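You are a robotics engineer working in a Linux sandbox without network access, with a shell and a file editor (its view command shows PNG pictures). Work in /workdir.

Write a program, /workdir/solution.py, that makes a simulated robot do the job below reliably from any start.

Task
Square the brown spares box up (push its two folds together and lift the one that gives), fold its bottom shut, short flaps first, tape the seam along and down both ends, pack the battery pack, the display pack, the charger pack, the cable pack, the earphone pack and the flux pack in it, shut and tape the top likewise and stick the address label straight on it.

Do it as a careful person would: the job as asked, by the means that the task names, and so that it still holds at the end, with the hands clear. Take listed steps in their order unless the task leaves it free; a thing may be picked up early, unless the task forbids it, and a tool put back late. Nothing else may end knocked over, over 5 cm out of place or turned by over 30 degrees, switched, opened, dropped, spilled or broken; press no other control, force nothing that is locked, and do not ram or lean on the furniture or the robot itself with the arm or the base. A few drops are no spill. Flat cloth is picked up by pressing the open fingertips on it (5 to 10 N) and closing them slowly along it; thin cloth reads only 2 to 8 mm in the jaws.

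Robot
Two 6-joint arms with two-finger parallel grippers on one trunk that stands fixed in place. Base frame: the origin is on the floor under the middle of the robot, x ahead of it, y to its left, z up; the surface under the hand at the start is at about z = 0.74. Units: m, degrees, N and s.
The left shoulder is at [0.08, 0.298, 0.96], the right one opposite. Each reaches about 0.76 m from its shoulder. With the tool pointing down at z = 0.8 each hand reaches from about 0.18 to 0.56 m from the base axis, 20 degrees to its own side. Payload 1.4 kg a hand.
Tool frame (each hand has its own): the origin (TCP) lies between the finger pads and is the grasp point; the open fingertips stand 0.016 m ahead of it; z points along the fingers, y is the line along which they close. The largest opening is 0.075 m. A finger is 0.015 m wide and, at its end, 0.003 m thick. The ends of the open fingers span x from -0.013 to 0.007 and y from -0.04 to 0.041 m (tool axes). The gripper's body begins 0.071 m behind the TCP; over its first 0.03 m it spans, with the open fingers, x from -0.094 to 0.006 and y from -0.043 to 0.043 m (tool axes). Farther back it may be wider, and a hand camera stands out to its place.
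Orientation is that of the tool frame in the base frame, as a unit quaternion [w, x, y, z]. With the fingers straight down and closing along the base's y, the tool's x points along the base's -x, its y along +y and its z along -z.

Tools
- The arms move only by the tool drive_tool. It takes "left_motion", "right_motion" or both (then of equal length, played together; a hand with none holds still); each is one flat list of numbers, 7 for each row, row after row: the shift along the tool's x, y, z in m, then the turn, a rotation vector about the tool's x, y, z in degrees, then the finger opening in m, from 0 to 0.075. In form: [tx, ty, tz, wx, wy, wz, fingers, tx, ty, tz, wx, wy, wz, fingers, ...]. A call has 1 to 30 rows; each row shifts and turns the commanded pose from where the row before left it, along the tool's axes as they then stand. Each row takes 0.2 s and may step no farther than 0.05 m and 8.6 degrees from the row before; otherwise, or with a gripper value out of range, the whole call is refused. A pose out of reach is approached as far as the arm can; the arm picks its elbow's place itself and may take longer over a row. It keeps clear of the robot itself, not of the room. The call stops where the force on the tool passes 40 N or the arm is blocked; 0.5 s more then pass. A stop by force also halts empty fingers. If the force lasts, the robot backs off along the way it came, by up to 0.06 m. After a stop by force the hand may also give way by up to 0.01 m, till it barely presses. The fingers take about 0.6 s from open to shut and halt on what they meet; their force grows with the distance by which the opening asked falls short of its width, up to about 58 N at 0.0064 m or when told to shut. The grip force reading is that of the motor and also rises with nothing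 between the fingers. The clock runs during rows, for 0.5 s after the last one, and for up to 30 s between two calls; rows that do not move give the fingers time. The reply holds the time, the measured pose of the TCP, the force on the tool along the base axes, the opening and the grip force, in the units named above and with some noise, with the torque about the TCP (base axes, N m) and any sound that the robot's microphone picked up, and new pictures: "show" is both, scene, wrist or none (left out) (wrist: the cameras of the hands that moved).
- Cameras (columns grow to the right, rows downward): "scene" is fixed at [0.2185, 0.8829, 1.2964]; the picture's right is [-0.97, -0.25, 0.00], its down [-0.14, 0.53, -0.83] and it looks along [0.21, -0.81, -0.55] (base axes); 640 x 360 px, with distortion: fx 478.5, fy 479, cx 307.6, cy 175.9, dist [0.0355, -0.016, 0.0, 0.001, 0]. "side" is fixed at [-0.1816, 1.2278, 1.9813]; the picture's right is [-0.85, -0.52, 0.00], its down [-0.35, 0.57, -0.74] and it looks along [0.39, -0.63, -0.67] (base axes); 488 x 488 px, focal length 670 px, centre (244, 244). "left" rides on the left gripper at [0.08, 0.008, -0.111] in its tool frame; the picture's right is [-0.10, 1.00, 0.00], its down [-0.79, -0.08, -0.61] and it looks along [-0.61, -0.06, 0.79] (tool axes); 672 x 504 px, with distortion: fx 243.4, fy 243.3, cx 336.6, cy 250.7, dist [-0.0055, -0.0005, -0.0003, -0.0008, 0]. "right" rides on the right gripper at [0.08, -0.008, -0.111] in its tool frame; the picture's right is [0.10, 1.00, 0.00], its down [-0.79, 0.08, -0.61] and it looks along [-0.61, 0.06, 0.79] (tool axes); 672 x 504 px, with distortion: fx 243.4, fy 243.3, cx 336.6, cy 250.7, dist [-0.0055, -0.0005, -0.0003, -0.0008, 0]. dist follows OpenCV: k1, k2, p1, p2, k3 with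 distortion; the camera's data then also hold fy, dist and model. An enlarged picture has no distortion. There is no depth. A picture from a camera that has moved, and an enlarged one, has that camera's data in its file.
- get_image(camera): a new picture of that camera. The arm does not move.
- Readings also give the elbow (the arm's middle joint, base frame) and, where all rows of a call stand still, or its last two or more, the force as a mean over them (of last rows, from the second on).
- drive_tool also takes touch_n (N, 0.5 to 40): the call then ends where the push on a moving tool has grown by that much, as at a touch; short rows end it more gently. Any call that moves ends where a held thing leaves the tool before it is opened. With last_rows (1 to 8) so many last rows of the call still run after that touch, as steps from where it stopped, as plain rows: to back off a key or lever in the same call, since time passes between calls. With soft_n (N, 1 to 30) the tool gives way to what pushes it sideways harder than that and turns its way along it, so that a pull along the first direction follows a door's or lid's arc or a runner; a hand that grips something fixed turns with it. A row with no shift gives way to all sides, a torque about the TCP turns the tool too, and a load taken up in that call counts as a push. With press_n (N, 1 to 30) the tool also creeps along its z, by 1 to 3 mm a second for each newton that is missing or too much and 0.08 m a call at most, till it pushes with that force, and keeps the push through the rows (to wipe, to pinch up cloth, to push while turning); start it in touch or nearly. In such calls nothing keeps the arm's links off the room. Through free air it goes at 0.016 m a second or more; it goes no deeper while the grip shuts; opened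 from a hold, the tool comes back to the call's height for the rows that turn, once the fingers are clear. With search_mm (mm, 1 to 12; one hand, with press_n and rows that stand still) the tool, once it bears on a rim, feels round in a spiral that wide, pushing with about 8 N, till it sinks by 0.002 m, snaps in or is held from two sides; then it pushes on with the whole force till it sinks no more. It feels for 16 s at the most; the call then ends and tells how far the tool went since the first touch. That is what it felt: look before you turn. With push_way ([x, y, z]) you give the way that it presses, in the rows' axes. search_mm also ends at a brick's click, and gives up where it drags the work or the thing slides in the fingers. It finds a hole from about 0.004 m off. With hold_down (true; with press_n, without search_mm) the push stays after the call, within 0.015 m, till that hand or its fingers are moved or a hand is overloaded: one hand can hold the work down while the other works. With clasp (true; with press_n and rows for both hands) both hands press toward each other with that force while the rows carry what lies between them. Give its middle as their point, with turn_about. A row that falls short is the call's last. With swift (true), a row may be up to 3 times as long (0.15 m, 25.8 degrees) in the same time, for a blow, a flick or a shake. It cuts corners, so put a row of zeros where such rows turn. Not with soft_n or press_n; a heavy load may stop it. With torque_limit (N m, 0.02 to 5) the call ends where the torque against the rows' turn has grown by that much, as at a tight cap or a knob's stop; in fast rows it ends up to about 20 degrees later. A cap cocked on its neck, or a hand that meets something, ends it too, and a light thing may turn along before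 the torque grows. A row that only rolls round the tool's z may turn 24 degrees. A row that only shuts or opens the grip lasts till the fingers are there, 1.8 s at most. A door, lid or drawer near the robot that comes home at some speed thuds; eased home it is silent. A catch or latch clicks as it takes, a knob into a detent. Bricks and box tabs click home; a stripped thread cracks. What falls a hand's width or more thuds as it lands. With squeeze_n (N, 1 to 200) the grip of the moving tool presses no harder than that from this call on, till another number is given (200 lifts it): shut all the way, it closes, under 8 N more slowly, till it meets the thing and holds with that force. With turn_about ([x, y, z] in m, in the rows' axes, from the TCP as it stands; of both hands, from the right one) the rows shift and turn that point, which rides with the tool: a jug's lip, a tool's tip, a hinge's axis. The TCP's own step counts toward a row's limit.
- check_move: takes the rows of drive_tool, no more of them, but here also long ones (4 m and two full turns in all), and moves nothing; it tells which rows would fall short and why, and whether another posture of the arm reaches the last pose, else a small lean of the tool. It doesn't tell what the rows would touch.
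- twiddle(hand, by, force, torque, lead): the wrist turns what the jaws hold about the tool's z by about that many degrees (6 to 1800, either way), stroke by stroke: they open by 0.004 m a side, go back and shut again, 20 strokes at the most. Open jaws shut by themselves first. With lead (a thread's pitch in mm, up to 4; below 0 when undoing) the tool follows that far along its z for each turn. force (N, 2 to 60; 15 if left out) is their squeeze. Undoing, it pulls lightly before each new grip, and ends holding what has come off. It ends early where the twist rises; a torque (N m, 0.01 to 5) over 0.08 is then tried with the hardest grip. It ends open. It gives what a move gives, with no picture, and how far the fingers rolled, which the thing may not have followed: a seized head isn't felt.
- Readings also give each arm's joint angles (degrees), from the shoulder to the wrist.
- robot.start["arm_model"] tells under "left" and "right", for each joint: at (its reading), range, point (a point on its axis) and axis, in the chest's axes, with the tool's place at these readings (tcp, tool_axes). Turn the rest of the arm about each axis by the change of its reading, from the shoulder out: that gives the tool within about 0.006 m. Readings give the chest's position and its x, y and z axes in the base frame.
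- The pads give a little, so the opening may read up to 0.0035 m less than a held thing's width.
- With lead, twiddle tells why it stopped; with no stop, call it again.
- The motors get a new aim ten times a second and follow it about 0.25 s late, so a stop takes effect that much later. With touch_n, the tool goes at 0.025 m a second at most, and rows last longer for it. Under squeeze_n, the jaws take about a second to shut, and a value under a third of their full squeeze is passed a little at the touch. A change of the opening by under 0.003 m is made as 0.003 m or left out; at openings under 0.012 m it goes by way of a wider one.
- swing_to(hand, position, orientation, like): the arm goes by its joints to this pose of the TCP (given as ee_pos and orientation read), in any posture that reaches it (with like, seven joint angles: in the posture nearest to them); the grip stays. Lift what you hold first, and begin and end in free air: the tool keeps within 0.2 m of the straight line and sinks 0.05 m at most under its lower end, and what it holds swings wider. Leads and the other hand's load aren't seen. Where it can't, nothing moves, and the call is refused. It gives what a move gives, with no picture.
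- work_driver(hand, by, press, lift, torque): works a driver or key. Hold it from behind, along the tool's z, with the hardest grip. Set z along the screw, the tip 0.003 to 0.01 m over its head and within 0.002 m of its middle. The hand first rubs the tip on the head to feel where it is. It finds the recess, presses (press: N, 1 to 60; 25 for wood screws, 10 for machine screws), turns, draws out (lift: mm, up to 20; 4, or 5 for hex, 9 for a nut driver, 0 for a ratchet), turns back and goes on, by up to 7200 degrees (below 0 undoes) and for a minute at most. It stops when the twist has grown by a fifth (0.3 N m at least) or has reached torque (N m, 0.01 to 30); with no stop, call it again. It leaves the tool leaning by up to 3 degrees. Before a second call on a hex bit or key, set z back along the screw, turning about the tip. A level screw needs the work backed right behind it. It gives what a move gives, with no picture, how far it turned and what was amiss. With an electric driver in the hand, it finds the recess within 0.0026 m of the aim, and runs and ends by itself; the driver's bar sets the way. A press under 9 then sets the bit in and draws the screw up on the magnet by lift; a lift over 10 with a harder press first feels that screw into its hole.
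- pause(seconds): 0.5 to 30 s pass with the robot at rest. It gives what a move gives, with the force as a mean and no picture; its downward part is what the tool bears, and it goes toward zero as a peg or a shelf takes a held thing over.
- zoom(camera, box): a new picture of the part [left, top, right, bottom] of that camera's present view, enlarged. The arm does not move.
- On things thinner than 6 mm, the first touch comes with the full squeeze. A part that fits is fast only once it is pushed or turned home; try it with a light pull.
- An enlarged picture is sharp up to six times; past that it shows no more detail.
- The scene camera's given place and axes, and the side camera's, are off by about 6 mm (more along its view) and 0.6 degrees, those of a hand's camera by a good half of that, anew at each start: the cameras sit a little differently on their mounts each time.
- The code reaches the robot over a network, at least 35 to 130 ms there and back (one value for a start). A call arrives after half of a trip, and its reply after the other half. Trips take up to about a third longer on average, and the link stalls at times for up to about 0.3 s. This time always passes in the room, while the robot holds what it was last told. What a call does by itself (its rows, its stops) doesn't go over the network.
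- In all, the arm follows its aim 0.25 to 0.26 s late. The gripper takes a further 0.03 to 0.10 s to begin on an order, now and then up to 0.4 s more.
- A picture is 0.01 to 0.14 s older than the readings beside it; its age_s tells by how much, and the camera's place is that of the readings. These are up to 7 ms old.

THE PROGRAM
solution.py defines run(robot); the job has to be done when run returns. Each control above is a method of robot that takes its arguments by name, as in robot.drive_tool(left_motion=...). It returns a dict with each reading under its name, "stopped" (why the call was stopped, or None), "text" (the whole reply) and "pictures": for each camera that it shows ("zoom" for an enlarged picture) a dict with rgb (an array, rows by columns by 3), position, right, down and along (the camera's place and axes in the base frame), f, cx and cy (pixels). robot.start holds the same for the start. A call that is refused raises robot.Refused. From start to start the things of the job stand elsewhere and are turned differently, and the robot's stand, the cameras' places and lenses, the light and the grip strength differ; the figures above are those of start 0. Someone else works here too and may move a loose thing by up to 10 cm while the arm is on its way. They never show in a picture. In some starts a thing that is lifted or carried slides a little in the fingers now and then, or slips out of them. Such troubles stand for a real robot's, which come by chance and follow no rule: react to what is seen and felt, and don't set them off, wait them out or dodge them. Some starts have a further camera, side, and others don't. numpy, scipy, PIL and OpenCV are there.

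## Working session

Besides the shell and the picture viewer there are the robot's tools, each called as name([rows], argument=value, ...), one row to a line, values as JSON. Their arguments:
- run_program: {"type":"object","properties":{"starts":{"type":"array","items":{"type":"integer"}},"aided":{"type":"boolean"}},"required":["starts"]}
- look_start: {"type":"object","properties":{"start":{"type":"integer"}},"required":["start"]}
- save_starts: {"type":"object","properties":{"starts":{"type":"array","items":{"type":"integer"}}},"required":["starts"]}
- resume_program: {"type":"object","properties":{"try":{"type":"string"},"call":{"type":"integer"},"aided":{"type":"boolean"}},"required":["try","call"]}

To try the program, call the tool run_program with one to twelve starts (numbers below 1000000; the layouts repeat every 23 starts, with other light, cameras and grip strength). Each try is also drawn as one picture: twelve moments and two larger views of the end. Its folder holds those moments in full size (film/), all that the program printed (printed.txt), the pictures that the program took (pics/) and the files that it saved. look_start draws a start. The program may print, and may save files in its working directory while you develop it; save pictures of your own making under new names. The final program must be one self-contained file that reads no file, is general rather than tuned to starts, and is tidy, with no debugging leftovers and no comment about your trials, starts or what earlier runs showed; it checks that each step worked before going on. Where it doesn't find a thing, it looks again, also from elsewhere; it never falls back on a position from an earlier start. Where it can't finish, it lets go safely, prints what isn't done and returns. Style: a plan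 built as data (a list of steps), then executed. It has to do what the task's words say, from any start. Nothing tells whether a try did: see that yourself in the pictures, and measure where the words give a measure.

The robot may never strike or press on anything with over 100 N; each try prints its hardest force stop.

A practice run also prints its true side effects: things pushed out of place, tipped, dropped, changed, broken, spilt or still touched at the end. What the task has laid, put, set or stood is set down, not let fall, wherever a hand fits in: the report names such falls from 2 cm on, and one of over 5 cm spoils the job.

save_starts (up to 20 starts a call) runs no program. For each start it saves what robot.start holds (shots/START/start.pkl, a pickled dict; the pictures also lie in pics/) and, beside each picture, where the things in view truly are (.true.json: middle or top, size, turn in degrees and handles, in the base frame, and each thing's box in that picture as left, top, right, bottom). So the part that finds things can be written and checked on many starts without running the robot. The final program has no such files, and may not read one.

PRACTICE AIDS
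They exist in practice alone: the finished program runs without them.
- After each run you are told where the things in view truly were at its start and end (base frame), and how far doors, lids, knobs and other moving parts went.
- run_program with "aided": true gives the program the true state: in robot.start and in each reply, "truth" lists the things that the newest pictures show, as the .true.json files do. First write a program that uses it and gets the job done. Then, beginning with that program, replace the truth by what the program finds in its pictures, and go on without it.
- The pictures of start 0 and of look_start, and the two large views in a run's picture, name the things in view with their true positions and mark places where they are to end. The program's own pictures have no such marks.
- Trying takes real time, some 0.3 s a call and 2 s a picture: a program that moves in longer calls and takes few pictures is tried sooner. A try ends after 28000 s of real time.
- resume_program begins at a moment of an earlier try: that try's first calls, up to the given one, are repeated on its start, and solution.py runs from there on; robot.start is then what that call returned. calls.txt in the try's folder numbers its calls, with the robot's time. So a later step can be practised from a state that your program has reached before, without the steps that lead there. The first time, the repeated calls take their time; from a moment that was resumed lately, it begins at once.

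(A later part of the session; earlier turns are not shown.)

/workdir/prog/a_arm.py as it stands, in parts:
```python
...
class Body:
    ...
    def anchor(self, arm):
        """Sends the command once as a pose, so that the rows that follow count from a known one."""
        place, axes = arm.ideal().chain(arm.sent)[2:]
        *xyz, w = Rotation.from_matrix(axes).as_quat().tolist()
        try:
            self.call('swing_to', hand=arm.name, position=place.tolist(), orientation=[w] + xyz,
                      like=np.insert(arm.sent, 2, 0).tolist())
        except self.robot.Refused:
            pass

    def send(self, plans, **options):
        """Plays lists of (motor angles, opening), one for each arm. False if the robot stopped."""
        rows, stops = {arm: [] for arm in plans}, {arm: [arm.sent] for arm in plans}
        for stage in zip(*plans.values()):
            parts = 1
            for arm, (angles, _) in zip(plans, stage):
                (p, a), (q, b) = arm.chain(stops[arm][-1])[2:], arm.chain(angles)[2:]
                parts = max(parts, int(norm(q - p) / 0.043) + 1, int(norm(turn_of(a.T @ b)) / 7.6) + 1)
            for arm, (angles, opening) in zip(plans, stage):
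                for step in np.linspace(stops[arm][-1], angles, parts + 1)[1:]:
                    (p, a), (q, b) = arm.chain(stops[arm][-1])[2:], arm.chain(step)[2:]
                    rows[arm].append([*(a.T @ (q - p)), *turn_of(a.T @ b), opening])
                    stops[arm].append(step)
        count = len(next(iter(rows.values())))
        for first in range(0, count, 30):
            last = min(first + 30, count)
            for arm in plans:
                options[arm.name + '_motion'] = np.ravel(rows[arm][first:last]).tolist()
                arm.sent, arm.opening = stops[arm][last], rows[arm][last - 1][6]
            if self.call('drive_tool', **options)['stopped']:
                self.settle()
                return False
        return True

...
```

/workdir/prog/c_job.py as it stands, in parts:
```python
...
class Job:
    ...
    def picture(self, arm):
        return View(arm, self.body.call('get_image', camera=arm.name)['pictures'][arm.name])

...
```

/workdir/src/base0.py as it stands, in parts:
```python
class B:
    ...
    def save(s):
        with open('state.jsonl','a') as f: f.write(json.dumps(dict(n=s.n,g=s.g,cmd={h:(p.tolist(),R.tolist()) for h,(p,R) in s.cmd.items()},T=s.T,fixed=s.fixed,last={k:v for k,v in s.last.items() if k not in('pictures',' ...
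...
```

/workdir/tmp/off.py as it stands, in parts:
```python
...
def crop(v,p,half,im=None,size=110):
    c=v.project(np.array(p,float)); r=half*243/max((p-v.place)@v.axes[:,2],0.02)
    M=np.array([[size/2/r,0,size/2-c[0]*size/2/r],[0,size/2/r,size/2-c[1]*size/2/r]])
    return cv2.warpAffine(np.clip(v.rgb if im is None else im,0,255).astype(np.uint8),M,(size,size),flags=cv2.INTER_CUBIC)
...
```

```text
truly, at the start (base frame, m): brown spares box middle [0.329, 0.084, 0.742], turned -84.0 degrees; battery pack middle [0.324, 0.257, 0.751], turned 23.0 degrees; brown spares box inside top [0.287, 0.079, 0.818], turned -84.0 degrees; display pack middle [0.634, 0.257, 0.752], turned -13.0 degrees; charger pack middle [0.438, 0.337, 0.758], turned 54.0 degrees; cable pack middle [0.312, 0.376, 0.754], turned -175.0 degrees; earphone pack middle [0.23, 0.302, 0.755], turned 36.0 degrees; flux pack middle [0.498, 0.174, 0.756], turned -80.0 degrees; address label middle [0.579, -0.451, 0.815], turned -86.0 degrees; brown spares box back bottom flap middle [0.258, -0.074, 0.751], turned to 0.0 degrees (shut 90.0, open 0.0); brown spares box back wall middle [0.344, -0.065, 0.751], turned to 178.0 degrees (shut 90.0, open 0.0); brown spares box front bottom flap middle [0.243, 0.075, 0.742], turned to 0.0 degrees (shut 90.0, open 0.0); brown spares box left bottom flap middle [0.243, 0.11, 0.748], turned to 0.0 degrees (shut 90.0, open 0.0); brown spares box left wall middle [0.325, 0.119, 0.748], turned to 2.0 degrees (shut 90.0, open 0.0); brown spares box back top flap middle [0.43, -0.057, 0.751], turned to 0.0 degrees (shut 90.0, open 0.0); brown spares box front top flap middle [0.415, 0.093, 0.742], turned to 0.0 degrees (shut 90.0, open 0.0)
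truly, at the end (base frame, m): brown spares box middle [0.446, 0.021, 0.79], turned -39.0 degrees; battery pack middle [0.475, -0.05, 0.758], turned -40.0 degrees; display pack middle [0.607, 0.274, 0.752], turned -10.0 degrees; charger pack middle [0.438, 0.337, 0.758], turned 54.0 degrees; cable pack middle [0.312, 0.376, 0.754], turned -175.0 degrees; earphone pack middle [0.23, 0.302, 0.755], turned 36.0 degrees; flux pack middle [0.662, 0.276, 0.756], turned -66.0 degrees; address label middle [0.579, -0.451, 0.815], turned -86.0 degrees; brown spares box back top flap middle [0.354, -0.102, 0.876], turned to 0.1 degrees (shut 90.0, open 0.0); red tape gun middle [0.353, -0.298, 0.769], turned -50.0 degrees; brown spares box back wall middle [0.354, -0.102, 0.79], turned to 92.2 degrees (shut 90.0, open 0.0); brown spares box left top flap middle [0.313, 0.029, 0.872], turned to 0.0 degrees (shut 90.0, open 0.0); brown spares box right top flap middle [0.488, -0.111, 0.872], turned to -0.0 degrees (shut 90.0, open 0.0); brown spares box front top flap middle [0.446, 0.02, 0.876], turned to 0.8 degrees (shut 90.0, open 0.0); brown spares box left wall middle [0.313, 0.029, 0.79], turned to 87.8 degrees (shut 90.0, open 0.0); brown spares box right wall middle [0.487, -0.111, 0.79], turned to 87.8 degrees (shut 90.0, open 0.0)
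truly, parts that move: brown spares box back bottom flap turns from 90 (shut) to 0 (open) degrees: 0 at the start, -17 to 90.5 on the way, 90.3 at the end; brown spares box back wall turns from 90 (shut) to 0 (open) degrees: 178 at the start, 45 to 178 on the way, 92.2 at the end; brown spares box front bottom flap turns from 90 (shut) to 0 (open) degrees: 0 at the start, -0.6 to 90.5 on the way, 90.3 at the end; brown spares box left bottom flap turns from 90 (shut) to 0 (open) degrees: 0 at the start, 0 to 155.1 on the way, 90.9 at the end; brown spares box left wall turns from 90 (shut) to 0 (open) degrees: 2 at the start, 2 to 135 on the way, 87.8 at the end; brown spares box back top flap turns from 90 (shut) to 0 (open) degrees: 0 at the start, -0.4 to 5.6 on the way, 0.1 at the end; brown spares box front top flap turns from 90 (shut) to 0 (open) degrees: 0 at the start, -0.3 to 1.4 on the way, 0.8 at the end; brown spares box left top flap turns from 90 (shut) to 0 (open) degrees: 0 at the start, 0 to 0 on the way, 0 at the end
Could not pack the display pack: the display pack does not stay in the hand.
Not done: pack the display pack; pack the charger pack; pack the cable pack; pack the earphone pack; pack the flux pack; turn the box for its short flaps; fold the short top flaps; turn the box for taping; fold the long top flaps; tape the top; turn the box for the label; put the tape gun back; stick the label on; smooth the label down.

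start 122: the program ran to its end; ended at 1675 s after 1132 calls; force stops 0; side effects: none; picture: runs/104_start122/film.png
truly, at the start (base frame, m): brown spares box middle [0.36, 0.105, 0.742], turned -90.0 degrees; battery pack middle [0.23, 0.282, 0.751], turned -3.0 degrees; brown spares box inside top [0.318, 0.105, 0.818], turned -90.0 degrees; display pack middle [0.28, 0.461, 0.752], turned 34.0 degrees; charger pack middle [0.562, 0.052, 0.758], turned -112.0 degrees; cable pack middle [0.519, 0.193, 0.754], turned 179.0 degrees; earphone pack middle [0.546, -0.048, 0.755], turned 59.0 degrees; flux pack middle [0.316, 0.253, 0.756], turned 139.0 degrees; address label middle [0.495, -0.397, 0.815], turned -90.0 degrees; brown spares box left bottom flap middle [0.278, 0.14, 0.748], turned to 0.0 degrees (shut 90.0, open 0.0); brown spares box left wall middle [0.36, 0.14, 0.748], turned to 2.0 degrees (shut 90.0, open 0.0); brown spares box front bottom flap middle [0.274, 0.105, 0.742], turned to 0.0 degrees (shut 90.0, open 0.0); red tape gun middle [0.383, -0.249, 0.769], turned 2.0 degrees; brown spares box left top flap middle [0.442, 0.14, 0.748], turned to 0.0 degrees (shut 90.0, open 0.0); label feeder middle [0.521, -0.397, 0.777], turned -90.0 degrees; brown spares box front top flap middle [0.446, 0.105, 0.742], turned to 0.0 degrees (shut 90.0, open 0.0)
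truly, at the end (base frame, m): brown spares box middle [0.478, 0.015, 0.79], turned -94.0 degrees; battery pack middle [0.434, -0.055, 0.758], turned -94.0 degrees; brown spares box inside top [0.401, 0.02, 0.748], turned -94.0 degrees; display pack middle [0.438, 0.013, 0.756], turned 87.0 degrees; charger pack middle [0.358, 0.028, 0.761], turned -94.0 degrees; cable pack middle [0.434, 0.02, 0.782], turned 88.0 degrees; earphone pack middle [0.35, -0.042, 0.762], turned 85.0 degrees; flux pack middle [0.348, 0.029, 0.795], turned -94.0 degrees; address label middle [0.426, 0.016, 0.84], turned -5.0 degrees; red tape gun middle [0.38, -0.252, 0.769], turned 2.0 degrees; brown spares box left top flap middle [0.407, 0.093, 0.832], turned to 93.5 degrees (shut 90.0, open 0.0); brown spares box left wall middle [0.409, 0.131, 0.79], turned to 89.1 degrees (shut 90.0, open 0.0); brown spares box right top flap middle [0.395, -0.054, 0.834], turned to 90.0 degrees (shut 90.0, open 0.0); brown spares box right wall middle [0.393, -0.092, 0.79], turned to 89.1 degrees (shut 90.0, open 0.0); brown spares box back top flap middle [0.362, 0.021, 0.838], turned to 90.3 degrees (shut 90.0, open 0.0); brown spares box back wall middle [0.324, 0.023, 0.79], turned to 90.9 degrees (shut 90.0, open 0.0)
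truly, parts that move: brown spares box left bottom flap turns from 90 (shut) to 0 (open) degrees: 0 at the start, 0 to 154.7 on the way, 90.5 at the end; brown spares box left wall turns from 90 (shut) to 0 (open) degrees: 2 at the start, 2 to 135 on the way, 89.1 at the end; brown spares box front bottom flap turns from 90 (shut) to 0 (open) degrees: 0 at the start, -1.5 to 90.5 on the way, 90 at the end; brown spares box left top flap turns from 90 (shut) to 0 (open) degrees: 0 at the start, 0 to 154 on the way, 93.5 at the end; brown spares box front top flap turns from 90 (shut) to 0 (open) degrees: 0 at the start, -0.4 to 90.5 on the way, 90.3 at the end; brown spares box right bottom flap turns from 90 (shut) to 0 (open) degrees: -0 at the start, -0 to 154.2 on the way, 89.8 at the end; brown spares box right wall turns from 90 (shut) to 0 (open) degrees: 2 at the start, 2 to 135 on the way, 89.1 at the end; brown spares box back bottom flap turns from 90 (shut) to 0 (open) degrees: 0 at the start, -19.5 to 90.5 on the way, 90 at the end
The box is packed, taped and labelled.

start 123: the program ran to its end; ended at 1690 s after 1096 calls; force stops 0; side effects: none; picture: runs/104_start123/film.png
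truly, at the start (base frame, m): brown spares box middle [0.319, 0.105, 0.742], turned -85.0 degrees; battery pack middle [0.54, 0.064, 0.751], turned 66.0 degrees; brown spares box inside top [0.277, 0.101, 0.818], turned -85.0 degrees; display pack middle [0.335, 0.286, 0.752], turned 48.0 degrees; charger pack middle [0.336, 0.493, 0.758], turned -167.0 degrees; cable pack middle [0.448, 0.457, 0.754], turned 105.0 degrees; earphone pack middle [0.54, 0.366, 0.755], turned 9.0 degrees; flux pack middle [0.634, 0.313, 0.756], turned 3.0 degrees; address label middle [0.555, -0.403, 0.815], turned -92.0 degrees; brown spares box back bottom flap middle [0.245, -0.052, 0.751], turned to 0.0 degrees (shut 90.0, open 0.0); brown spares box back wall middle [0.331, -0.045, 0.751], turned to 178.0 degrees (shut 90.0, open 0.0); brown spares box front bottom flap middle [0.233, 0.098, 0.742], turned to 0.0 degrees (shut 90.0, open 0.0); brown spares box left bottom flap middle [0.234, 0.133, 0.748], turned to 0.0 degrees (shut 90.0, open 0.0); brown spares box back top flap middle [0.417, -0.038, 0.751], turned to 0.0 degrees (shut 90.0, open 0.0); brown spares box left wall middle [0.316, 0.14, 0.748], turned to 2.0 degrees (shut 90.0, open 0.0); brown spares box front top flap middle [0.405, 0.112, 0.742], turned to 0.0 degrees (shut 90.0, open 0.0)
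truly, at the end (base frame, m): brown spares box middle [0.494, 0.016, 0.79], turned -92.0 degrees; battery pack middle [0.453, -0.052, 0.758], turned -92.0 degrees; brown spares box inside top [0.417, 0.02, 0.748], turned -92.0 degrees; display pack middle [0.455, 0.018, 0.756], turned -92.0 degrees; charger pack middle [0.38, 0.028, 0.761], turned 88.0 degrees; cable pack middle [0.451, 0.022, 0.782], turned -94.0 degrees; earphone pack middle [0.369, -0.046, 0.762], turned 86.0 degrees; flux pack middle [0.368, 0.029, 0.795], turned 87.0 degrees; address label middle [0.441, 0.021, 0.84], turned -2.0 degrees; red tape gun middle [0.429, -0.237, 0.769], turned -5.0 degrees; brown spares box left top flap middle [0.421, 0.092, 0.832], turned to 93.2 degrees (shut 90.0, open 0.0); brown spares box left wall middle [0.422, 0.13, 0.79], turned to 88.9 degrees (shut 90.0, open 0.0); brown spares box right top flap middle [0.414, -0.055, 0.834], turned to 90.0 degrees (shut 90.0, open 0.0); brown spares box right wall middle [0.412, -0.093, 0.79], turned to 88.9 degrees (shut 90.0, open 0.0); brown spares box back top flap middle [0.379, 0.019, 0.838], turned to 90.3 degrees (shut 90.0, open 0.0); brown spares box back wall middle [0.34, 0.02, 0.79], turned to 91.1 degrees (shut 90.0, open 0.0)
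truly, parts that move: brown spares box back bottom flap turns from 90 (shut) to 0 (open) degrees: 0 at the start, -17.3 to 90.5 on the way, 90 at the end; brown spares box back wall turns from 90 (shut) to 0 (open) degrees: 178 at the start, 45 to 178 on the way, 91.1 at the end; brown spares box front bottom flap turns from 90 (shut) to 0 (open) degrees: 0 at the start, -0.2 to 90.4 on the way, 90 at the end; brown spares box left bottom flap turns from 90 (shut) to 0 (open) degrees: 0 at the start, 0 to 155.1 on the way, 90.7 at the end; brown spares box back top flap turns from 90 (shut) to 0 (open) degrees: 0 at the start, -0.9 to 90.5 on the way, 90.3 at the end; brown spares box left wall turns from 90 (shut) to 0 (open) degrees: 2 at the start, 2 to 135 on the way, 88.9 at the end; brown spares box front top flap turns from 90 (shut) to 0 (open) degrees: 0 at the start, -0.4 to 90.5 on the way, 90.3 at the end; brown spares box right wall turns from 90 (shut) to 0 (open) degrees: 2 at the start, 2 to 135 on the way, 88.9 at the end
The box is packed, taped and labelled.

start 124: the program ran to its end; ended at 1774 s after 1188 calls; force stops 0; side effects: none; picture: runs/104_start124/film.png
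truly, at the start (base frame, m): brown spares box middle [0.521, 0.133, 0.742], turned -98.0 degrees; battery pack middle [0.43, 0.491, 0.751], turned -145.0 degrees; brown spares box inside top [0.479, 0.139, 0.818], turned -98.0 degrees; display pack middle [0.709, 0.351, 0.752], turned -107.0 degrees; charger pack middle [0.708, 0.2, 0.758], turned -112.0 degrees; cable pack middle [0.598, 0.474, 0.754], turned 77.0 degrees; earphone pack middle [0.55, 0.312, 0.755], turned 124.0 degrees; flux pack middle [0.502, 0.407, 0.756], turned 96.0 degrees; address label middle [0.657, -0.348, 0.815], turned -91.0 degrees; brown spares box back bottom flap middle [0.414, -0.003, 0.751], turned to 0.0 degrees (shut 90.0, open 0.0); brown spares box right bottom flap middle [0.412, -0.038, 0.744], turned to -0.0 degrees (shut 90.0, open 0.0); brown spares box left bottom flap middle [0.445, 0.18, 0.748], turned to 0.0 degrees (shut 90.0, open 0.0); brown spares box front bottom flap middle [0.436, 0.146, 0.742], turned to 0.0 degrees (shut 90.0, open 0.0); brown spares box back wall middle [0.499, -0.015, 0.751], turned to 178.0 degrees (shut 90.0, open 0.0); brown spares box left wall middle [0.526, 0.168, 0.748], turned to 2.0 degrees (shut 90.0, open 0.0); brown spares box back top flap middle [0.584, -0.028, 0.751], turned to 0.0 degrees (shut 90.0, open 0.0)
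truly, at the end (base frame, m): brown spares box middle [0.526, 0.016, 0.79], turned -94.0 degrees; battery pack middle [0.483, -0.051, 0.758], turned 85.0 degrees; brown spares box inside top [0.449, 0.021, 0.748], turned -94.0 degrees; display pack middle [0.488, 0.017, 0.756], turned 88.0 degrees; charger pack middle [0.415, 0.025, 0.761], turned -97.0 degrees; cable pack middle [0.484, 0.022, 0.782], turned -91.0 degrees; earphone pack middle [0.404, -0.045, 0.762], turned 86.0 degrees; flux pack middle [0.403, 0.028, 0.795], turned -4.0 degrees; address label middle [0.475, 0.02, 0.84], turned -6.0 degrees; brown spares box left top flap middle [0.454, 0.093, 0.832], turned to 92.9 degrees (shut 90.0, open 0.0); brown spares box left wall middle [0.456, 0.131, 0.79], turned to 88.9 degrees (shut 90.0, open 0.0); brown spares box right wall middle [0.442, -0.092, 0.79], turned to 88.9 degrees (shut 90.0, open 0.0); brown spares box right top flap middle [0.444, -0.054, 0.834], turned to 90.0 degrees (shut 90.0, open 0.0); brown spares box back top flap middle [0.41, 0.021, 0.838], turned to 90.3 degrees (shut 90.0, open 0.0); brown spares box back wall middle [0.372, 0.023, 0.79], turned to 91.1 degrees (shut 90.0, open 0.0); red tape gun middle [0.511, -0.199, 0.769], turned 0.0 degrees
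truly, parts that move: brown spares box back bottom flap turns from 90 (shut) to 0 (open) degrees: 0 at the start, -21.1 to 90.5 on the way, 90 at the end; brown spares box right bottom flap turns from 90 (shut) to 0 (open) degrees: -0 at the start, -0 to 152.4 on the way, 89.7 at the end; brown spares box left bottom flap turns from 90 (shut) to 0 (open) degrees: 0 at the start, 0 to 154.3 on the way, 90.2 at the end; brown spares box front bottom flap turns from 90 (shut) to 0 (open) degrees: 0 at the start, 0 to 90.4 on the way, 90 at the end; brown spares box back wall turns from 90 (shut) to 0 (open) degrees: 178 at the start, 45 to 178 on the way, 91.1 at the end; brown spares box left wall turns from 90 (shut) to 0 (open) degrees: 2 at the start, 2 to 135 on the way, 88.9 at the end; brown spares box back top flap turns from 90 (shut) to 0 (open) degrees: 0 at the start, -1.1 to 90.5 on the way, 90.3 at the end; brown spares box right wall turns from 90 (shut) to 0 (open) degrees: 2 at the start, 2 to 135 on the way, 88.9 at the end
The box is packed, taped and labelled.

start 125: the program ran to its end; ended at 1061 s after 654 calls; force stops 0; side effects: none; picture: runs/104_start125/film.png
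truly, at the start (base frame, m): brown spares box middle [0.411, 0.144, 0.742], turned -104.0 degrees; battery pack middle [0.229, 0.284, 0.751], turned 7.0 degrees; brown spares box inside top [0.37, 0.154, 0.818], turned -104.0 degrees; display pack middle [0.28, 0.389, 0.752], turned 90.0 degrees; charger pack middle [0.607, 0.253, 0.758], turned -81.0 degrees; cable pack middle [0.294, 0.489, 0.754], turned 71.0 degrees; earphone pack middle [0.559, 0.38, 0.755], turned 134.0 degrees; flux pack middle [0.423, 0.327, 0.756], turned -124.0 degrees; address label middle [0.483, -0.401, 0.815], turned -95.0 degrees; brown spares box back bottom flap middle [0.291, 0.02, 0.751], turned to 0.0 degrees (shut 90.0, open 0.0); brown spares box back wall middle [0.375, -0.001, 0.751], turned to 178.0 degrees (shut 90.0, open 0.0); brown spares box left bottom flap middle [0.34, 0.198, 0.748], turned to 0.0 degrees (shut 90.0, open 0.0); brown spares box front bottom flap middle [0.327, 0.165, 0.742], turned to 0.0 degrees (shut 90.0, open 0.0); brown spares box back top flap middle [0.459, -0.022, 0.751], turned to 0.0 degrees (shut 90.0, open 0.0); brown spares box left wall middle [0.42, 0.178, 0.748], turned to 2.0 degrees (shut 90.0, open 0.0); red tape gun middle [0.384, -0.238, 0.769], turned -2.0 degrees
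truly, at the end (base frame, m): brown spares box middle [0.448, 0.029, 0.79], turned -40.0 degrees; battery pack middle [0.229, 0.284, 0.751], turned 7.0 degrees; brown spares box inside top [0.398, -0.03, 0.748], turned -40.0 degrees; display pack middle [0.28, 0.389, 0.752], turned 90.0 degrees; charger pack middle [0.353, 0.545, 0.758], turned 9.0 degrees; cable pack middle [0.294, 0.489, 0.754], turned 71.0 degrees; earphone pack middle [0.559, 0.38, 0.755], turned 134.0 degrees; flux pack middle [0.385, 0.424, 0.756], turned -9.0 degrees; address label middle [0.483, -0.401, 0.815], turned -95.0 degrees; brown spares box back top flap middle [0.354, -0.093, 0.876], turned to 0.4 degrees (shut 90.0, open 0.0); red tape gun middle [0.333, -0.238, 0.769], turned -61.0 degrees; brown spares box left top flap middle [0.315, 0.04, 0.872], turned to 0.0 degrees (shut 90.0, open 0.0); brown spares box back wall middle [0.354, -0.093, 0.79], turned to 92.5 degrees (shut 90.0, open 0.0); brown spares box right top flap middle [0.487, -0.104, 0.872], turned to 0.0 degrees (shut 90.0, open 0.0); brown spares box front top flap middle [0.447, 0.028, 0.876], turned to 1.2 degrees (shut 90.0, open 0.0); brown spares box left wall middle [0.315, 0.04, 0.79], turned to 87.5 degrees (shut 90.0, open 0.0)
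truly, parts that move: brown spares box back bottom flap turns from 90 (shut) to 0 (open) degrees: 0 at the start, -18.7 to 90.4 on the way, 90.3 at the end; brown spares box back wall turns from 90 (shut) to 0 (open) degrees: 178 at the start, 45 to 178 on the way, 92.5 at the end; brown spares box left bottom flap turns from 90 (shut) to 0 (open) degrees: 0 at the start, 0 to 154.6 on the way, 90.5 at the end; brown spares box front bottom flap turns from 90 (shut) to 0 (open) degrees: 0 at the start, -1 to 90.4 on the way, 90.3 at the end; brown spares box back top flap turns from 90 (shut) to 0 (open) degrees: 0 at the start, -0.7 to 4.3 on the way, 0.4 at the end; brown spares box left wall turns from 90 (shut) to 0 (open) degrees: 2 at the start, 2 to 135 on the way, 87.5 at the end; brown spares box right wall turns from 90 (shut) to 0 (open) degrees: 2 at the start, 2 to 135 on the way, 87.5 at the end; brown spares box right top flap turns from 90 (shut) to 0 (open) degrees: -0 at the start, -0 to -0 on the way, 0 at the end
Could not pack the battery pack: the battery pack does not stay in the hand.
Not done: pack the battery pack; pack the display pack; pack the charger pack; pack the cable pack; pack the earphone pack; pack the flux pack; turn the box for its short flaps; fold the short top flaps; turn the box for taping; fold the long top flaps; tape the top; turn the box for the label; put the tape gun back; stick the label on; smooth the label down.

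start 126: the program ran to its end; ended at 1611 s after 1117 calls; force stops 0; side effects: none; picture: runs/104_start126/film.png
truly, at the start (base frame, m): brown spares box middle [0.432, 0.141, 0.742], turned -84.0 degrees; battery pack middle [0.613, 0.34, 0.751], turned -77.0 degrees; brown spares box inside top [0.39, 0.136, 0.818], turned -84.0 degrees; display pack middle [0.408, 0.394, 0.752], turned 54.0 degrees; charger pack middle [0.5, 0.326, 0.758], turned 163.0 degrees; cable pack middle [0.614, 0.166, 0.754], turned 94.0 degrees; earphone pack middle [0.711, 0.288, 0.755], turned -20.0 degrees; flux pack middle [0.646, 0.486, 0.756], turned 111.0 degrees; address label middle [0.673, -0.353, 0.815], turned -82.0 degrees; brown spares box back bottom flap middle [0.362, -0.018, 0.751], turned to 0.0 degrees (shut 90.0, open 0.0); brown spares box left bottom flap middle [0.346, 0.167, 0.748], turned to 0.0 degrees (shut 90.0, open 0.0); brown spares box front bottom flap middle [0.346, 0.131, 0.742], turned to 0.0 degrees (shut 90.0, open 0.0); brown spares box left wall middle [0.428, 0.176, 0.748], turned to 2.0 degrees (shut 90.0, open 0.0); brown spares box back wall middle [0.448, -0.008, 0.751], turned to 178.0 degrees (shut 90.0, open 0.0); brown spares box left top flap middle [0.51, 0.185, 0.748], turned to 0.0 degrees (shut 90.0, open 0.0); brown spares box back top flap middle [0.534, 0.001, 0.751], turned to 0.0 degrees (shut 90.0, open 0.0)
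truly, at the end (base frame, m): brown spares box middle [0.516, 0.012, 0.79], turned -94.0 degrees; battery pack middle [0.474, -0.055, 0.758], turned 86.0 degrees; brown spares box inside top [0.439, 0.017, 0.748], turned -94.0 degrees; display pack middle [0.476, 0.012, 0.756], turned -93.0 degrees; charger pack middle [0.398, 0.023, 0.761], turned 87.0 degrees; cable pack middle [0.474, 0.015, 0.782], turned -93.0 degrees; earphone pack middle [0.389, -0.047, 0.762], turned -95.0 degrees; flux pack middle [0.392, 0.024, 0.795], turned 175.0 degrees; address label middle [0.461, 0.009, 0.84], turned -1.0 degrees; brown spares box left top flap middle [0.445, 0.089, 0.832], turned to 93.2 degrees (shut 90.0, open 0.0); brown spares box left wall middle [0.446, 0.127, 0.79], turned to 89.0 degrees (shut 90.0, open 0.0); brown spares box right top flap middle [0.434, -0.058, 0.834], turned to 90.0 degrees (shut 90.0, open 0.0); brown spares box right wall middle [0.432, -0.096, 0.79], turned to 89.0 degrees (shut 90.0, open 0.0); brown spares box back top flap middle [0.401, 0.017, 0.838], turned to 90.3 degrees (shut 90.0, open 0.0); brown spares box back wall middle [0.363, 0.019, 0.79], turned to 91.0 degrees (shut 90.0, open 0.0); brown spares box left bottom flap middle [0.445, 0.089, 0.746], turned to 90.1 degrees (shut 90.0, open 0.0)
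truly, parts that move: brown spares box back bottom flap turns from 90 (shut) to 0 (open) degrees: 0 at the start, -16.5 to 90.4 on the way, 90 at the end; brown spares box left bottom flap turns from 90 (shut) to 0 (open) degrees: 0 at the start, 0 to 154 on the way, 90.1 at the end; brown spares box front bottom flap turns from 90 (shut) to 0 (open) degrees: 0 at the start, -0.7 to 90.4 on the way, 90 at the end; brown spares box left wall turns from 90 (shut) to 0 (open) degrees: 2 at the start, 2 to 135 on the way, 89 at the end; brown spares box back wall turns from 90 (shut) to 0 (open) degrees: 178 at the start, 45 to 178 on the way, 91 at the end; brown spares box left top flap turns from 90 (shut) to 0 (open) degrees: 0 at the start, 0 to 153.7 on the way, 93.2 at the end; brown spares box back top flap turns from 90 (shut) to 0 (open) degrees: 0 at the start, -1.2 to 90.5 on the way, 90.3 at the end; brown spares box right bottom flap turns from 90 (shut) to 0 (open) degrees: -0 at the start, -0 to 153.9 on the way, 89.8 at the end
The box is packed, taped and labelled.
```

```bash
cd /workdir; cat tmp/p.py; awk '{print $1,$4}' runs/104_start125/calls.txt | sed -n '470,654p' | sed 's/drive_tool/d/;s/get_image/I/;s/swing_to/S/' | awk '{printf "%s%s ", ($1%10==0? $1":" : ""), $2}'; echo; echo; awk '{print $1,$4}' runs/104_start121/calls.txt | sed -n '480,692p' | sed 's/drive_tool/d/;s/get_image/I/;s/swing_to/S/' | awk '{printf "%s%s ", ($1%10==0? $1":" : ""), $2}'
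```

```text
#!/usr/bin/env python3
"""p.py RUN[:START] cols width [a:b | index | cam | n=a-b]"""
exec(open('/workdir/tmp/off.py').read())
r=sys.argv[1].split(':'); R=raw(int(r[0]),r[1] if len(r)>1 else None); S=R
for s in sys.argv[4:]:
    if s.startswith('n='): a,b=s[2:].split('-'); S=[P for P in S if int(a)<=P['n']<=int(b)]
    elif ':' in s: S=S[slice(*[int(x) if x else None for x in s.split(':')])]
    elif s[0].isdigit(): S=[P for P in S if P['n'] in map(int,s.split(','))]
    elif s=='zoom': S=[P for P in S if P['zoom']]
    else: S=[P for P in S if P['cam'] in s.split(',')]
print(len(R),len(S)); tile([rgb(P) for P in S],int(sys.argv[2]),int(sys.argv[3]),[f"{P['n']} {P['cam']}" for P in S])
470:d d d S d I I d I I 480:d S S d d d d d d d 490:S d I I d I I d S d 500:I d I d d S d I d d 510:d d S d I d I d S d 520:I d d d d d I d I d 530:S d I d d d d S d I 540:d I d S d I d d d d 550:S d I d I d S d I d 560:d d d d I d I d S d 570:I d d d d d I d I d 580:S d I d d d d S d I 590:d I d S d I d d d d 600:S d I d I d S d I d 610:d d d d I d I d S d 620:I d d d d S d I d I 630:d S d I d d d d d I 640:d I d S d I d d d d 650:d d d S S 

480:d d d d d d d d I I 490:d I I d S d d I d d 500:I d S d d d I d d d 510:d d d d S d d d d d 520:d d d d d d d d d d 530:d d I I d d I I d S 540:d I d I d d S d I d 550:d d d d I d I d d S 560:d I d d d d d I d I 570:d S d I d d d d d I 580:d I d d S d I d d d 590:d d I d I d S d I d 600:d d d d I d I d S d 610:I d d d d d I d I d 620:S d I d d d d d I d 630:I d S d I d d d d d 640:I d I d S d I d d d 650:d S d I d I d S d I 660:d d d d d I d I d S 670:d I d d d d d I d I 680:d S d I d d d d d d 690:d S S 
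```

```bash
cd /workdir && cat > tmp/q.py <<'EOF'
#!/usr/bin/env python3
"""q.py RUN START cols width n1,n2,... [crop l,t,r,b]"""
import sys,glob
from PIL import Image, ImageDraw
run,start,cols,W=sys.argv[1],sys.argv[2],int(sys.argv[3]),int(sys.argv[4])
fs=[]
for n in sys.argv[5].split(','):
    if '-' in n:
        a,b=n.split('-')
        for k in range(int(a),int(b)+1): fs+=sorted(glob.glob(f'runs/{int(run):03d}_start{start}/pics/{k:03d}_*.png'))
    else: fs+=sorted(glob.glob(f'runs/{int(run):03d}_start{start}/pics/{int(n):03d}_*.png'))
ims=[Image.open(f).convert('RGB') for f in fs]
if len(sys.argv)>6: ims=[a.crop(tuple(map(int,sys.argv[6].split(',')))) for a in ims]
H=int(ims[0].size[1]*W/ims[0].size[0])
im=Image.new('RGB',(cols*W,((len(ims)+cols-1)//cols)*H))
for i,(f,a) in enumerate(zip(fs,ims)):
    im.paste(a.resize((W,H),Image.LANCZOS),((i%cols)*W,(i//cols)*H))
    ImageDraw.Draw(im).text(((i%cols)*W+3,(i//cols)*H+3),f.split('/')[-1][:-4],fill='red')
im.save('tmp/m.png'); print(len(ims))
EOF
chmod +x tmp/q.py; tmp/q.py 104 125 3 440 500,502,507,514,516,520,532,545,570; sed -n '371,748p' solution.py
```

```text
1
# ---------------------------------------------------------------- pictures

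COLUMNS, ROWS = 672, 504
LENS = vec(0.08, 0.008, -0.111)
JITTER = vec(0.25, 0.25, 0.25, 0.001, 0.001, 0.001)
Fit = namedtuple('Fit', 'values spread share count shifts')


def hidden(pixels, opening):
    """Whether these pixels of a hand camera may be covered by its own gripper."""
    k = opening / OPEN
    half = np.interp(pixels[..., 1], (194, 195, 320, 365, 430, ROWS), (-1, 10 + 68 * k, 100 + 90 * k, 110 + 85 * k, 160, 100))
    aside = np.abs(pixels[..., 0] - 338)
    return (aside < half) & ((aside > 60 * k - 11) | (pixels[..., 1] > 322))


def sample(image, pixels):
    pixels = pixels.astype(np.float32)
    return cv2.remap(image, pixels[..., 0], pixels[..., 1], cv2.INTER_LINEAR)


def ramp(value, zero, one):
    return np.clip((value - zero) * (1 / (one - zero)), 0, 1)


class View:
    """A picture of a hand camera, and where it was taken."""

    def __init__(self, arm, picture):
        self.arm, self.reading = arm, arm.reading
        self.lens = picture['f'], picture.get('fy', picture['f']), picture['cx'], picture['cy'], *picture.get('dist', [0] * 4)[:4]
        place, axes = arm.ideal().chain(arm.reading)[2:]
        self.mount = axes.T @ (picture['position'] - place), axes.T @ np.column_stack([picture[k] for k in ('right', 'down', 'along')])
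        self.rgb = np.array(picture['rgb'], np.uint8)
        r, g, b = cv2.split(np.log(cv2.GaussianBlur(self.rgb.astype(np.float32), (0, 0), 0.8) + 4))
        self.logs = np.stack([r - g, g - b, np.maximum(np.maximum(r, g), b)])
        self.clear = (~hidden(np.stack(np.meshgrid(range(COLUMNS), range(ROWS)), -1), arm.width)).astype(np.uint8)
        self.shift = np.zeros(6)
        self.place = self.axes = self.basis = None
        self.locate()

    def tints(self):
        """How much redder, yellower and lighter than the table each pixel is, as logarithms. Glare is no bluer than white."""
        tints = self.logs - self.arm.cast.astype(np.float32)[:, None, None]
        for k, least in enumerate(WHITE_TINT):
            np.maximum(tints[k], least, out=tints[k], where=self.rgb[..., k] > 245)
        return tints

    def tints_at(self, points):
        tints, visible = self.spread_out(cv2.merge(list(self.tints())), points)
        return tints[visible].T

    def locate(self):
        """Sets the camera's pose from the arm's calibration, and how that pose depends on it."""
        errors = self.arm.errors
        points, lines, place, axes = self.arm.chain(self.reading + errors[:6])
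        self.place = place + axes @ (self.mount[0] + errors[9:12])
        self.axes = axes @ rotation(errors[6:9]) @ self.mount[1]
        one, none = np.eye(3), np.zeros((3, 3))
        swings = (np.radians(np.cross(about, self.place - at)).T for about, at in ((lines, points), (one, points[0])))
        self.basis = np.block([[np.transpose(lines), axes, none, one, none], [next(swings), none, axes, next(swings), one]])

    def project(self, points, shift=None):
        shift = self.shift if shift is None else shift
        d = (points - self.place - shift[3:]) @ (rotation(shift[:3]) @ self.axes)
        fx, fy, cx, cy, k1, k2, p1, p2 = self.lens
        x, y = (d[..., k] / np.maximum(d[..., 2], 0.01) for k in (0, 1))
        r = np.minimum(x * x + y * y, 4)
        k = 1 + k1 * r + k2 * r * r
        return np.stack([cx + fx * (x * k + 2 * p1 * x * y + p2 * (r + 2 * x * x)),
                         cy + fy * (y * k + p1 * (r + 2 * y * y) + 2 * p2 * x * y)], -1)

    def outline(self, pixels, spacing):
        """Points on the outline of projected convex solids, each a mix of two corners, and their normals."""
        mask = np.zeros((2 * ROWS, 2 * COLUMNS), np.uint8)
        found, first = [np.zeros((0, 5))], 0
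        for corners in pixels:
            hull = cv2.convexHull(corners.astype(np.float32), returnPoints=False)[:, 0]
            cv2.fillConvexPoly(mask, np.round(np.clip(corners[hull], -3000, 3000) * 16).astype(np.int32), 1, shift=3)
            for i, j in zip(hull, np.roll(hull, -1)):
                side = corners[j] - corners[i]
                count = round(min(norm(side), 900) / spacing)
                found += [[(first + i, first + j, (k + 0.5) / count, side[1] / norm(side), -side[0] / norm(side))] for k in range(count)]
            first += len(corners)
        found = np.concatenate(found)
        if len(found):
            at, normals = mix(np.concatenate(pixels), found), found[:, 3:]
            filled = [sample(mask, 2 * (at + k * normals)[None])[0] > 0 for k in (-3, 1.2, 5)]
            framed = (at > 6).all(1) & (at < (COLUMNS - 7, ROWS - 7)).all(1)
            found = found[filled[0] & ~filled[1] & ~filled[2] & framed & (sample(self.clear, at[None])[0] > 0)]
        return found

    def seek(self, member, at, normals, reach):
        """How far along each normal a thing's colour ends, and how sure that is."""
        steps = np.arange(-reach - 4, reach + 4.1, 0.5)
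        pixels, side = at[:, None] + steps[:, None] * normals[:, None], normals[:, None, ::-1] * (1.3, -1.3)
        inside, rgb = (sum(sample(image, pixels + k * side) / np.float32(3) for k in (-1, 0, 1)) for image in (member, self.rgb))
        band, clear = cv2.blur(inside, (6, 1)), sample(self.clear, pixels)
        score = np.roll(band, 5, 1) * (1 - np.roll(band, -5, 1)) * np.roll(clear, -6, 1) * np.roll(clear, 6, 1)
        score = (score * np.exp(-0.25 * (steps / reach) ** 2))[:, 8:-8]
        slope, index = np.sum((np.roll(rgb, 1, 1) - np.roll(rgb, -1, 1)) ** 2, 2), np.arange(len(steps))
        peak = (slope * (np.abs(index - 8 - score.argmax(1)[:, None]) <= 4)).argmax(1)
        slope = slope * (np.abs(index - peak[:, None]) <= 2) + 1e-6
        return slope @ steps / slope.sum(1), score.max(1)

    def spread_out(self, image, points):
        """The image's values at a grid of points in the room, and whether each is in view."""
        pixels = self.project(points)
        return sample(image, pixels), (sample(self.clear, pixels) > 0) & ((points - self.place) @ self.axes[:, 2] > 0.02)


def mix(corners, found):
    return corners[found[:, 0].astype(int)] * (1 - found[:, 2:3]) + corners[found[:, 1].astype(int)] * found[:, 2:3]


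def align(views, model, guess, spread, colour, reaches=(22, 14, 8, 5, 3, 3), learn=False, spacing=7):
    """Fits the values of a model made of convex solids to the outline of its colour in the views.

    The cameras may shift within the doubt of the arms' calibration; with learn, that is updated.
    """
    guess, spread, n, m = vec(*guess), vec(*spread), len(guess), len(DOUBT)
    arms = list(dict.fromkeys(view.arm for view in views))
    size = n + m * len(arms) + 6 * len(views)
    maps = np.zeros((len(views), n + 6, size))
    for k, view in enumerate(views):
        a, b = n + m * arms.index(view.arm), n + m * len(arms) + 6 * k
        maps[k, :n, :n], maps[k, n:, a:a + m], maps[k, n:, b:b + 6] = np.diag(spread), view.basis @ view.arm.doubt, np.diag(JITTER)
    members, state, nudges = [colour(*view.tints()) for view in views], np.zeros(size), np.concatenate([spread, JITTER]) * 1e-3
    for reach in reaches:
        values = guess + spread * state[:n]
        solids = model(*values)
        corners = [np.concatenate(solids)] + [np.concatenate(model(*(values + d))) for d in np.diag(nudges[:n])]
        slopes, misses, sure = [np.zeros((0, size))], [[]], [[]]
        for view, member, own in zip(views, members, maps):
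            shift = own[n:] @ state
            pixels = [view.project(c, shift) for c in corners] + [view.project(corners[0], shift + d) for d in np.diag(nudges[n:])]
            found = view.outline(np.split(pixels[0], np.cumsum([len(s) for s in solids])[:-1]), spacing)
            if len(found):
                offset, score = view.seek(member, mix(pixels[0], found), found[:, 3:], reach)
                slope = np.array([(mix(p - pixels[0], found) * found[:, 3:]).sum(1) for p in pixels[1:]]).T / nudges
                slopes, misses, sure = slopes + [slope @ own], misses + [-offset], sure + [score]
        slopes, misses, sure = np.concatenate(slopes), np.concatenate(misses), np.concatenate(sure) > 0.35
        change = np.zeros(size)
        for k in range(8):
            weights = sure / (1 + ((misses + slopes @ change) / max(reach * 0.8 ** k / 2, 0.8)) ** 2) ** 2 / (2 + reach ** 2 / 4)
            normal = slopes.T @ (slopes * weights[:, None]) + np.eye(size)
            change = -np.linalg.solve(normal, slopes.T @ (weights * misses) + state)
        state = state + change
    good, left = sure & (np.abs(misses + slopes @ change) < 1.6), np.linalg.inv(normal)
    if learn:
        for k, arm in enumerate(arms):
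            part = slice(n + m * k, n + m * k + m)
            arm.correct(arm.doubt @ state[part], arm.doubt @ np.linalg.cholesky(left[part, part]))
        for view, shift in zip(views, state[n + m * len(arms):].reshape(-1, 6) * JITTER):
            view.shift = shift
            view.locate()
    return Fit(guess + spread * state[:n], spread * np.sqrt(np.diag(left)[:n]), good.sum() / max(len(good), 1), good.sum(), maps[:, n:] @ state)


class Viewpoints:
    """A stock of postures of one arm, above the table and on its own side, to look from."""

    def __init__(self, arm):
        angles = np.random.default_rng(0).uniform((-25, -25, 45, -10, 40, -110), (60, 80, 150, 82, 140, 110), (120000, 6))
        hull, (places, axes) = arm.hull(angles), arm.forward(angles, LENS * (1, arm.side, 1))
        low, high, (elbow, wrist) = (hull * (1, arm.side, 1)).min(1), hull.max(1), arm.chain(angles)[0][2:4]
        safe = (low > (0.17, 0.03, LOW_CLEAR)).all(1) & (low[:, 2] < 1.17) & (high[:, 0] < 0.54) & (axes[:, 2, 2] < -0.6)
        safe &= (hull[..., 1].min(1) > -0.37) & (elbow[:, 1] > -0.35) & (wrist[:, 1] > -0.31) & (wrist[:, 1] * arm.side > 0.07)
        mount = np.column_stack([(-0.1 * arm.side, 1, 0), (-0.79, -0.08 * arm.side, -0.61), (-0.61, -0.06 * arm.side, 0.79)])
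        self.arm, self.angles, self.places, self.axes, self.low = arm, angles[safe], places[safe], axes[safe] @ mount, low[safe, 2]

    def missed(self, points):
        """For each posture, the share of the points that its camera would not see."""
        d = (points[None] - self.places[:, None]) @ self.axes
        pixels = (336, 251) + 243 * d[..., :2] / np.maximum(d[..., 2:], 0.01)
        framed = (pixels > 25).all(2) & (pixels < (COLUMNS - 25, ROWS - 25)).all(2)
        return 1 - (framed & ~hidden(pixels + (0, 18), self.arm.opening + 0.012) & ~hidden(pixels, 0)).mean(1)

    def best(self, points, floor, stand=None, avoid=()):
        """A near posture that shows the points, from about this stand and unlike the ones to avoid."""
        cost = 20 * self.missed(points) + np.abs(self.angles - self.arm.wanted).max(1) / 150 + 100 * (self.low < floor)
        cost += 4 * np.linalg.norm(self.places - points.mean(0), axis=1)
        if stand is not None:
            cost += 8 * np.linalg.norm(self.places - stand, axis=1)
        for angles in avoid:
            cost += 4 * np.exp(-np.sum(((self.angles - angles) / (15, 25, 30, 25, 30, 70)) ** 2, 1) / 2)
        return self.angles[cost.argmin()]


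# ---------------------------------------------------------------- shapes and colours

LENGTH, WIDTH, HALF, FLAP, CARD = 0.22, 0.15, 0.048, 0.076, 0.004
CUBE = np.array([(i, j, k) for i in (0, 1) for j in (0, 1) for k in (0, 1)], float)


def block(corner, a, b, c):
    return corner + CUBE @ np.array([a, b, c])


def tube(shear, flaps):
    """Walls and flaps: x along the length, z toward the end with the first four of the eight flaps."""
    x, y = X * LENGTH / 2, heading(shear) * WIDTH / 2
    corners, solids = [-x - y, x - y, x + y, y - x], []
    for k in range(4):
        p, q = corners[k], corners[(k + 1) % 4]
        along = unit(q - p)
        out, half, slot = cross(along, Z), HALF - CARD * (k % 2), 0.001 + 0.003 * (k % 2)
        solids.append(block(p - half * Z, q - p, out * CARD, 2 * half * Z))
        for end, fold in ((Z, flaps[k]), (-Z, flaps[4 + k])):
            face = out * cos(fold) + end * sin(fold)
            solids.append(block(p + slot * along + half * end + (out - face) * CARD / 2, q - p - 2 * slot * along,
                                face * CARD, (end * cos(fold) - out * sin(fold)) * FLAP))
    return np.array(solids)


def lying_tube(x, y, yaw, shear, flaps=(0,) * 8):
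    u = heading(yaw)
    return tube(shear, flaps) @ np.array([u, Z, cross(u, Z)]) + vec(x, y, TABLE + CARD + WIDTH / 2 * sin(shear))


def box_shape(middle, flaps, x, y, yaw, shear):
    """The box standing with its middle at that height, or without one lying on a long wall."""
    return list(lying_tube(x, y, yaw, shear, flaps)) if middle is None else placed(tube(shear, flaps), x, y, yaw, middle)


CARD_TINT, GRIPPER_TINT, WHITE_TINT = vec(0.163, 0.165, -0.3), vec(-0.04, -0.12, -1.5), (-0.05, -0.15)


def brown(red, yellow, light):
    return ramp(red + yellow, 0.1, 0.22) * ramp(red, 0.02, 0.09) * ramp(red + yellow, 0.8, 0.6)


def cream(red, yellow, light):
    return ramp(cv2.magnitude(red, yellow), 0.1, 0.05) * ramp(light, -0.8, -0.5)


def blue(red, yellow, light):
    return ramp(yellow, -0.18, -0.3) * ramp(red, -0.06, -0.14)


def black(red, yellow, light):
    return ramp(light, -0.45, -0.8) * ramp(cv2.magnitude(red + 0.05, yellow + 0.12), 0.25, 0.15)


def white(red, yellow, light):
    return ramp(cv2.magnitude(red - WHITE_TINT[0], yellow - WHITE_TINT[1]), 0.1, 0.05) * ramp(light, -0.5, -0.2)


def orange(red, yellow, light):
    return ramp(red, 0.18, 0.28) * ramp(yellow, 0, 0.15) * ramp(yellow / np.maximum(red, 0.1), 3, 2)


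def green(red, yellow, light):
    return ramp(red, -0.1, -0.2) * ramp(yellow, -0.24, -0.14)


def purple(red, yellow, light):
    return ramp(yellow, -0.18, -0.3) * ramp(red, -0.07, -0.01)


def scarlet(red, yellow, light):
    return ramp(red - np.maximum(yellow, 0), 0.15, 0.4)


def printed(colour):
    """A colour together with the white print on it."""
    def both(red, yellow, light):
        return np.maximum(colour(red, yellow, light), ramp(cv2.magnitude(red, yellow), 0.07, 0.13) * (1 - brown(red, yellow, light)) * ramp(light, -0.9, -0.6))
    return both


Pack = namedtuple('Pack', 'width length height colour')
PACKS = {'battery': Pack(0.05, 0.07, 0.022, blue), 'display': Pack(0.05, 0.068, 0.024, black),
         'charger': Pack(0.046, 0.06, 0.036, white), 'cable': Pack(0.042, 0.072, 0.028, orange),
         'earphone': Pack(0.048, 0.056, 0.03, green), 'flux': Pack(0.042, 0.042, 0.032, purple)}


def placed(solids, x, y, yaw, z=TABLE):
    return [solid @ rotation(-yaw * Z) + vec(x, y, z) for solid in solids]


def brick(x0, x1, y0, y1, z0, z1):
    return block(vec(x0, y0, z0), (x1 - x0) * X, (y1 - y0) * Y, (z1 - z0) * Z)


def disc(x, y, radius, z0, z1):
    return np.array([vec(x, y, z) + radius * heading(yaw) for z in (z0, z1) for yaw in range(0, 360, 15)])


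def pack_shape(pack):
    """Only the top of the white pack differs enough from the table."""
    return [brick(-pack.width / 2, pack.width / 2, -pack.length / 2, pack.length / 2, (pack.height - 0.001) * (pack.colour is white), pack.height)]


GUN_SHAPE = [np.vstack([brick(-0.149, -0.021, -0.03, -0.008, 0.017, 0.041), brick(-0.149, -0.021, -0.026, -0.012, 0.013, 0.045)]),
             disc(0.039, 0.0083, 0.038, 0.054, 0.055)]
UPTURNED_GUN = [np.minimum(GUN_SHAPE[0] * (1, -1, 1) - 0.009 * Z, (-0.04, 1, 1)), np.minimum(disc(0.039, -0.0083, 0.038, 0.051, 0.052), (1, -0.026, 1))]
GUN_OUTLINE = [GUN_SHAPE[0], disc(0.039, 0.0075, 0.055, 0, 0.055), brick(-0.02, 0.154, -0.063, -0.005, 0, 0.055)]
LABEL_SHAPE = [brick(-0.0382, 0.0382, -0.0574, 0.0574, 0.0755, 0.0758)]

CELL = 0.004
GRID = np.stack(np.meshgrid(np.arange(0.1, 0.9, CELL), np.arange(-0.7, 0.75, CELL), 0.0, indexing='ij'), -1)[:, :, 0]


def plan_view(views, colour, z):
    """The mean of a colour over the views, on a level plane."""
    total = seen = 0
    for view in views:
        values, visible = view.spread_out(colour(*view.tints()), GRID + z * Z)
        weight = visible * ramp(np.linalg.norm(GRID + z * Z - view.place, axis=2) / (view.place[2] - z), 3.5, 1.5)
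        total, seen = total + values * weight, seen + weight
    return (total / np.maximum(seen, 0.3)).astype(np.float32)


def cells(points):
    """Places as the columns and rows of a plan view."""
    return (np.asarray(points)[..., :2] - GRID[0, 0, :2])[..., ::-1] / CELL


def cell_of(point):
    return tuple(np.clip(np.round(cells(point)[::-1]).astype(int), 0, np.array(GRID.shape[:2]) - 1))


def distance_to(mask):
    return cv2.distanceTransform((~mask).astype(np.uint8), cv2.DIST_L2, 5) * CELL


def range_from(point):
    return np.linalg.norm(GRID - level(point, 0), axis=2)


def footprint(solids, margin=0.0, shape=GRID.shape[:2]):
    """The cells of a plan view that lie under the solids."""
    mask = np.zeros(shape, np.uint8)
    for solid in solids:
        cv2.fillConvexPoly(mask, cv2.convexHull(np.round(cells(solid) * 8).astype(np.int32)), 1, shift=3)
    return distance_to(mask > 0) <= margin


def route(toll, prize, start):
    """The cheapest way from the start, with a toll for each cell passed and a price for ending there."""
    far, toll = prize.astype(np.float32), toll.astype(np.float32)
    for _ in range(250):
        for kernel, length in ((cv2.MORPH_CROSS, 1), (cv2.MORPH_RECT, 1.42)):
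            far = np.minimum(far, cv2.erode(far, cv2.getStructuringElement(kernel, (3, 3))) + toll * np.float32(length))
    way = [cell_of(start)]
    while far[way[-1]] < prize[way[-1]] - 0.1 and len(way) < 400:
        i, j = way[-1]
        way.append(min(((i + a, j + b) for a in (-1, 0, 1) for b in (-1, 0, 1) if a or b),
                       key=lambda cell: far[cell] + toll[i, j] * np.hypot(cell[0] - i, cell[1] - j)))
    return np.array([GRID[cell] for cell in way])


def find_shape(image, shape, yaws):
    """The place and yaw at which a shape stands out most in a plan view, and how much."""
    half, best = int(np.linalg.norm(np.concatenate(shape) * FLAT, axis=1).max() / CELL) + 6, (-1,)
    for yaw in yaws:
        inner, outer = (footprint(placed(shape, *GRID[half, half, :2], yaw), margin, (2 * half + 1,) * 2) for margin in (0, 0.016))
        rim = outer & ~inner
        score = cv2.filter2D(image, -1, inner / inner.sum() - 0.6 * rim / rim.sum(), borderType=cv2.BORDER_CONSTANT)
        cell = np.unravel_index(score.argmax(), score.shape)
        best = max(best, (score[cell], *GRID[cell][:2], yaw))
    return vec(*best[1:]), best[0]


def find_edge(image, places, inward, half):
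    """The one of these places where a straight edge of the image's bright part lies, and the way inward."""
    def contrast(line):
        place, way = line
        points = place + np.linspace(-half, half, 80)[:, None] * cross(Z, way)
        return np.diff(sample(image, cells([points - 0.008 * way, points + 0.008 * way])), axis=0).sum()
    return max(((place, heading(inward + turn)) for place in places for turn in range(-10, 11)), key=contrast)


def patch(x0, x1, y0, y1, z=TABLE):
    return np.array([(x, y, z) for x in np.linspace(x0, x1, 4) for y in np.linspace(y0, y1, 4)])
```

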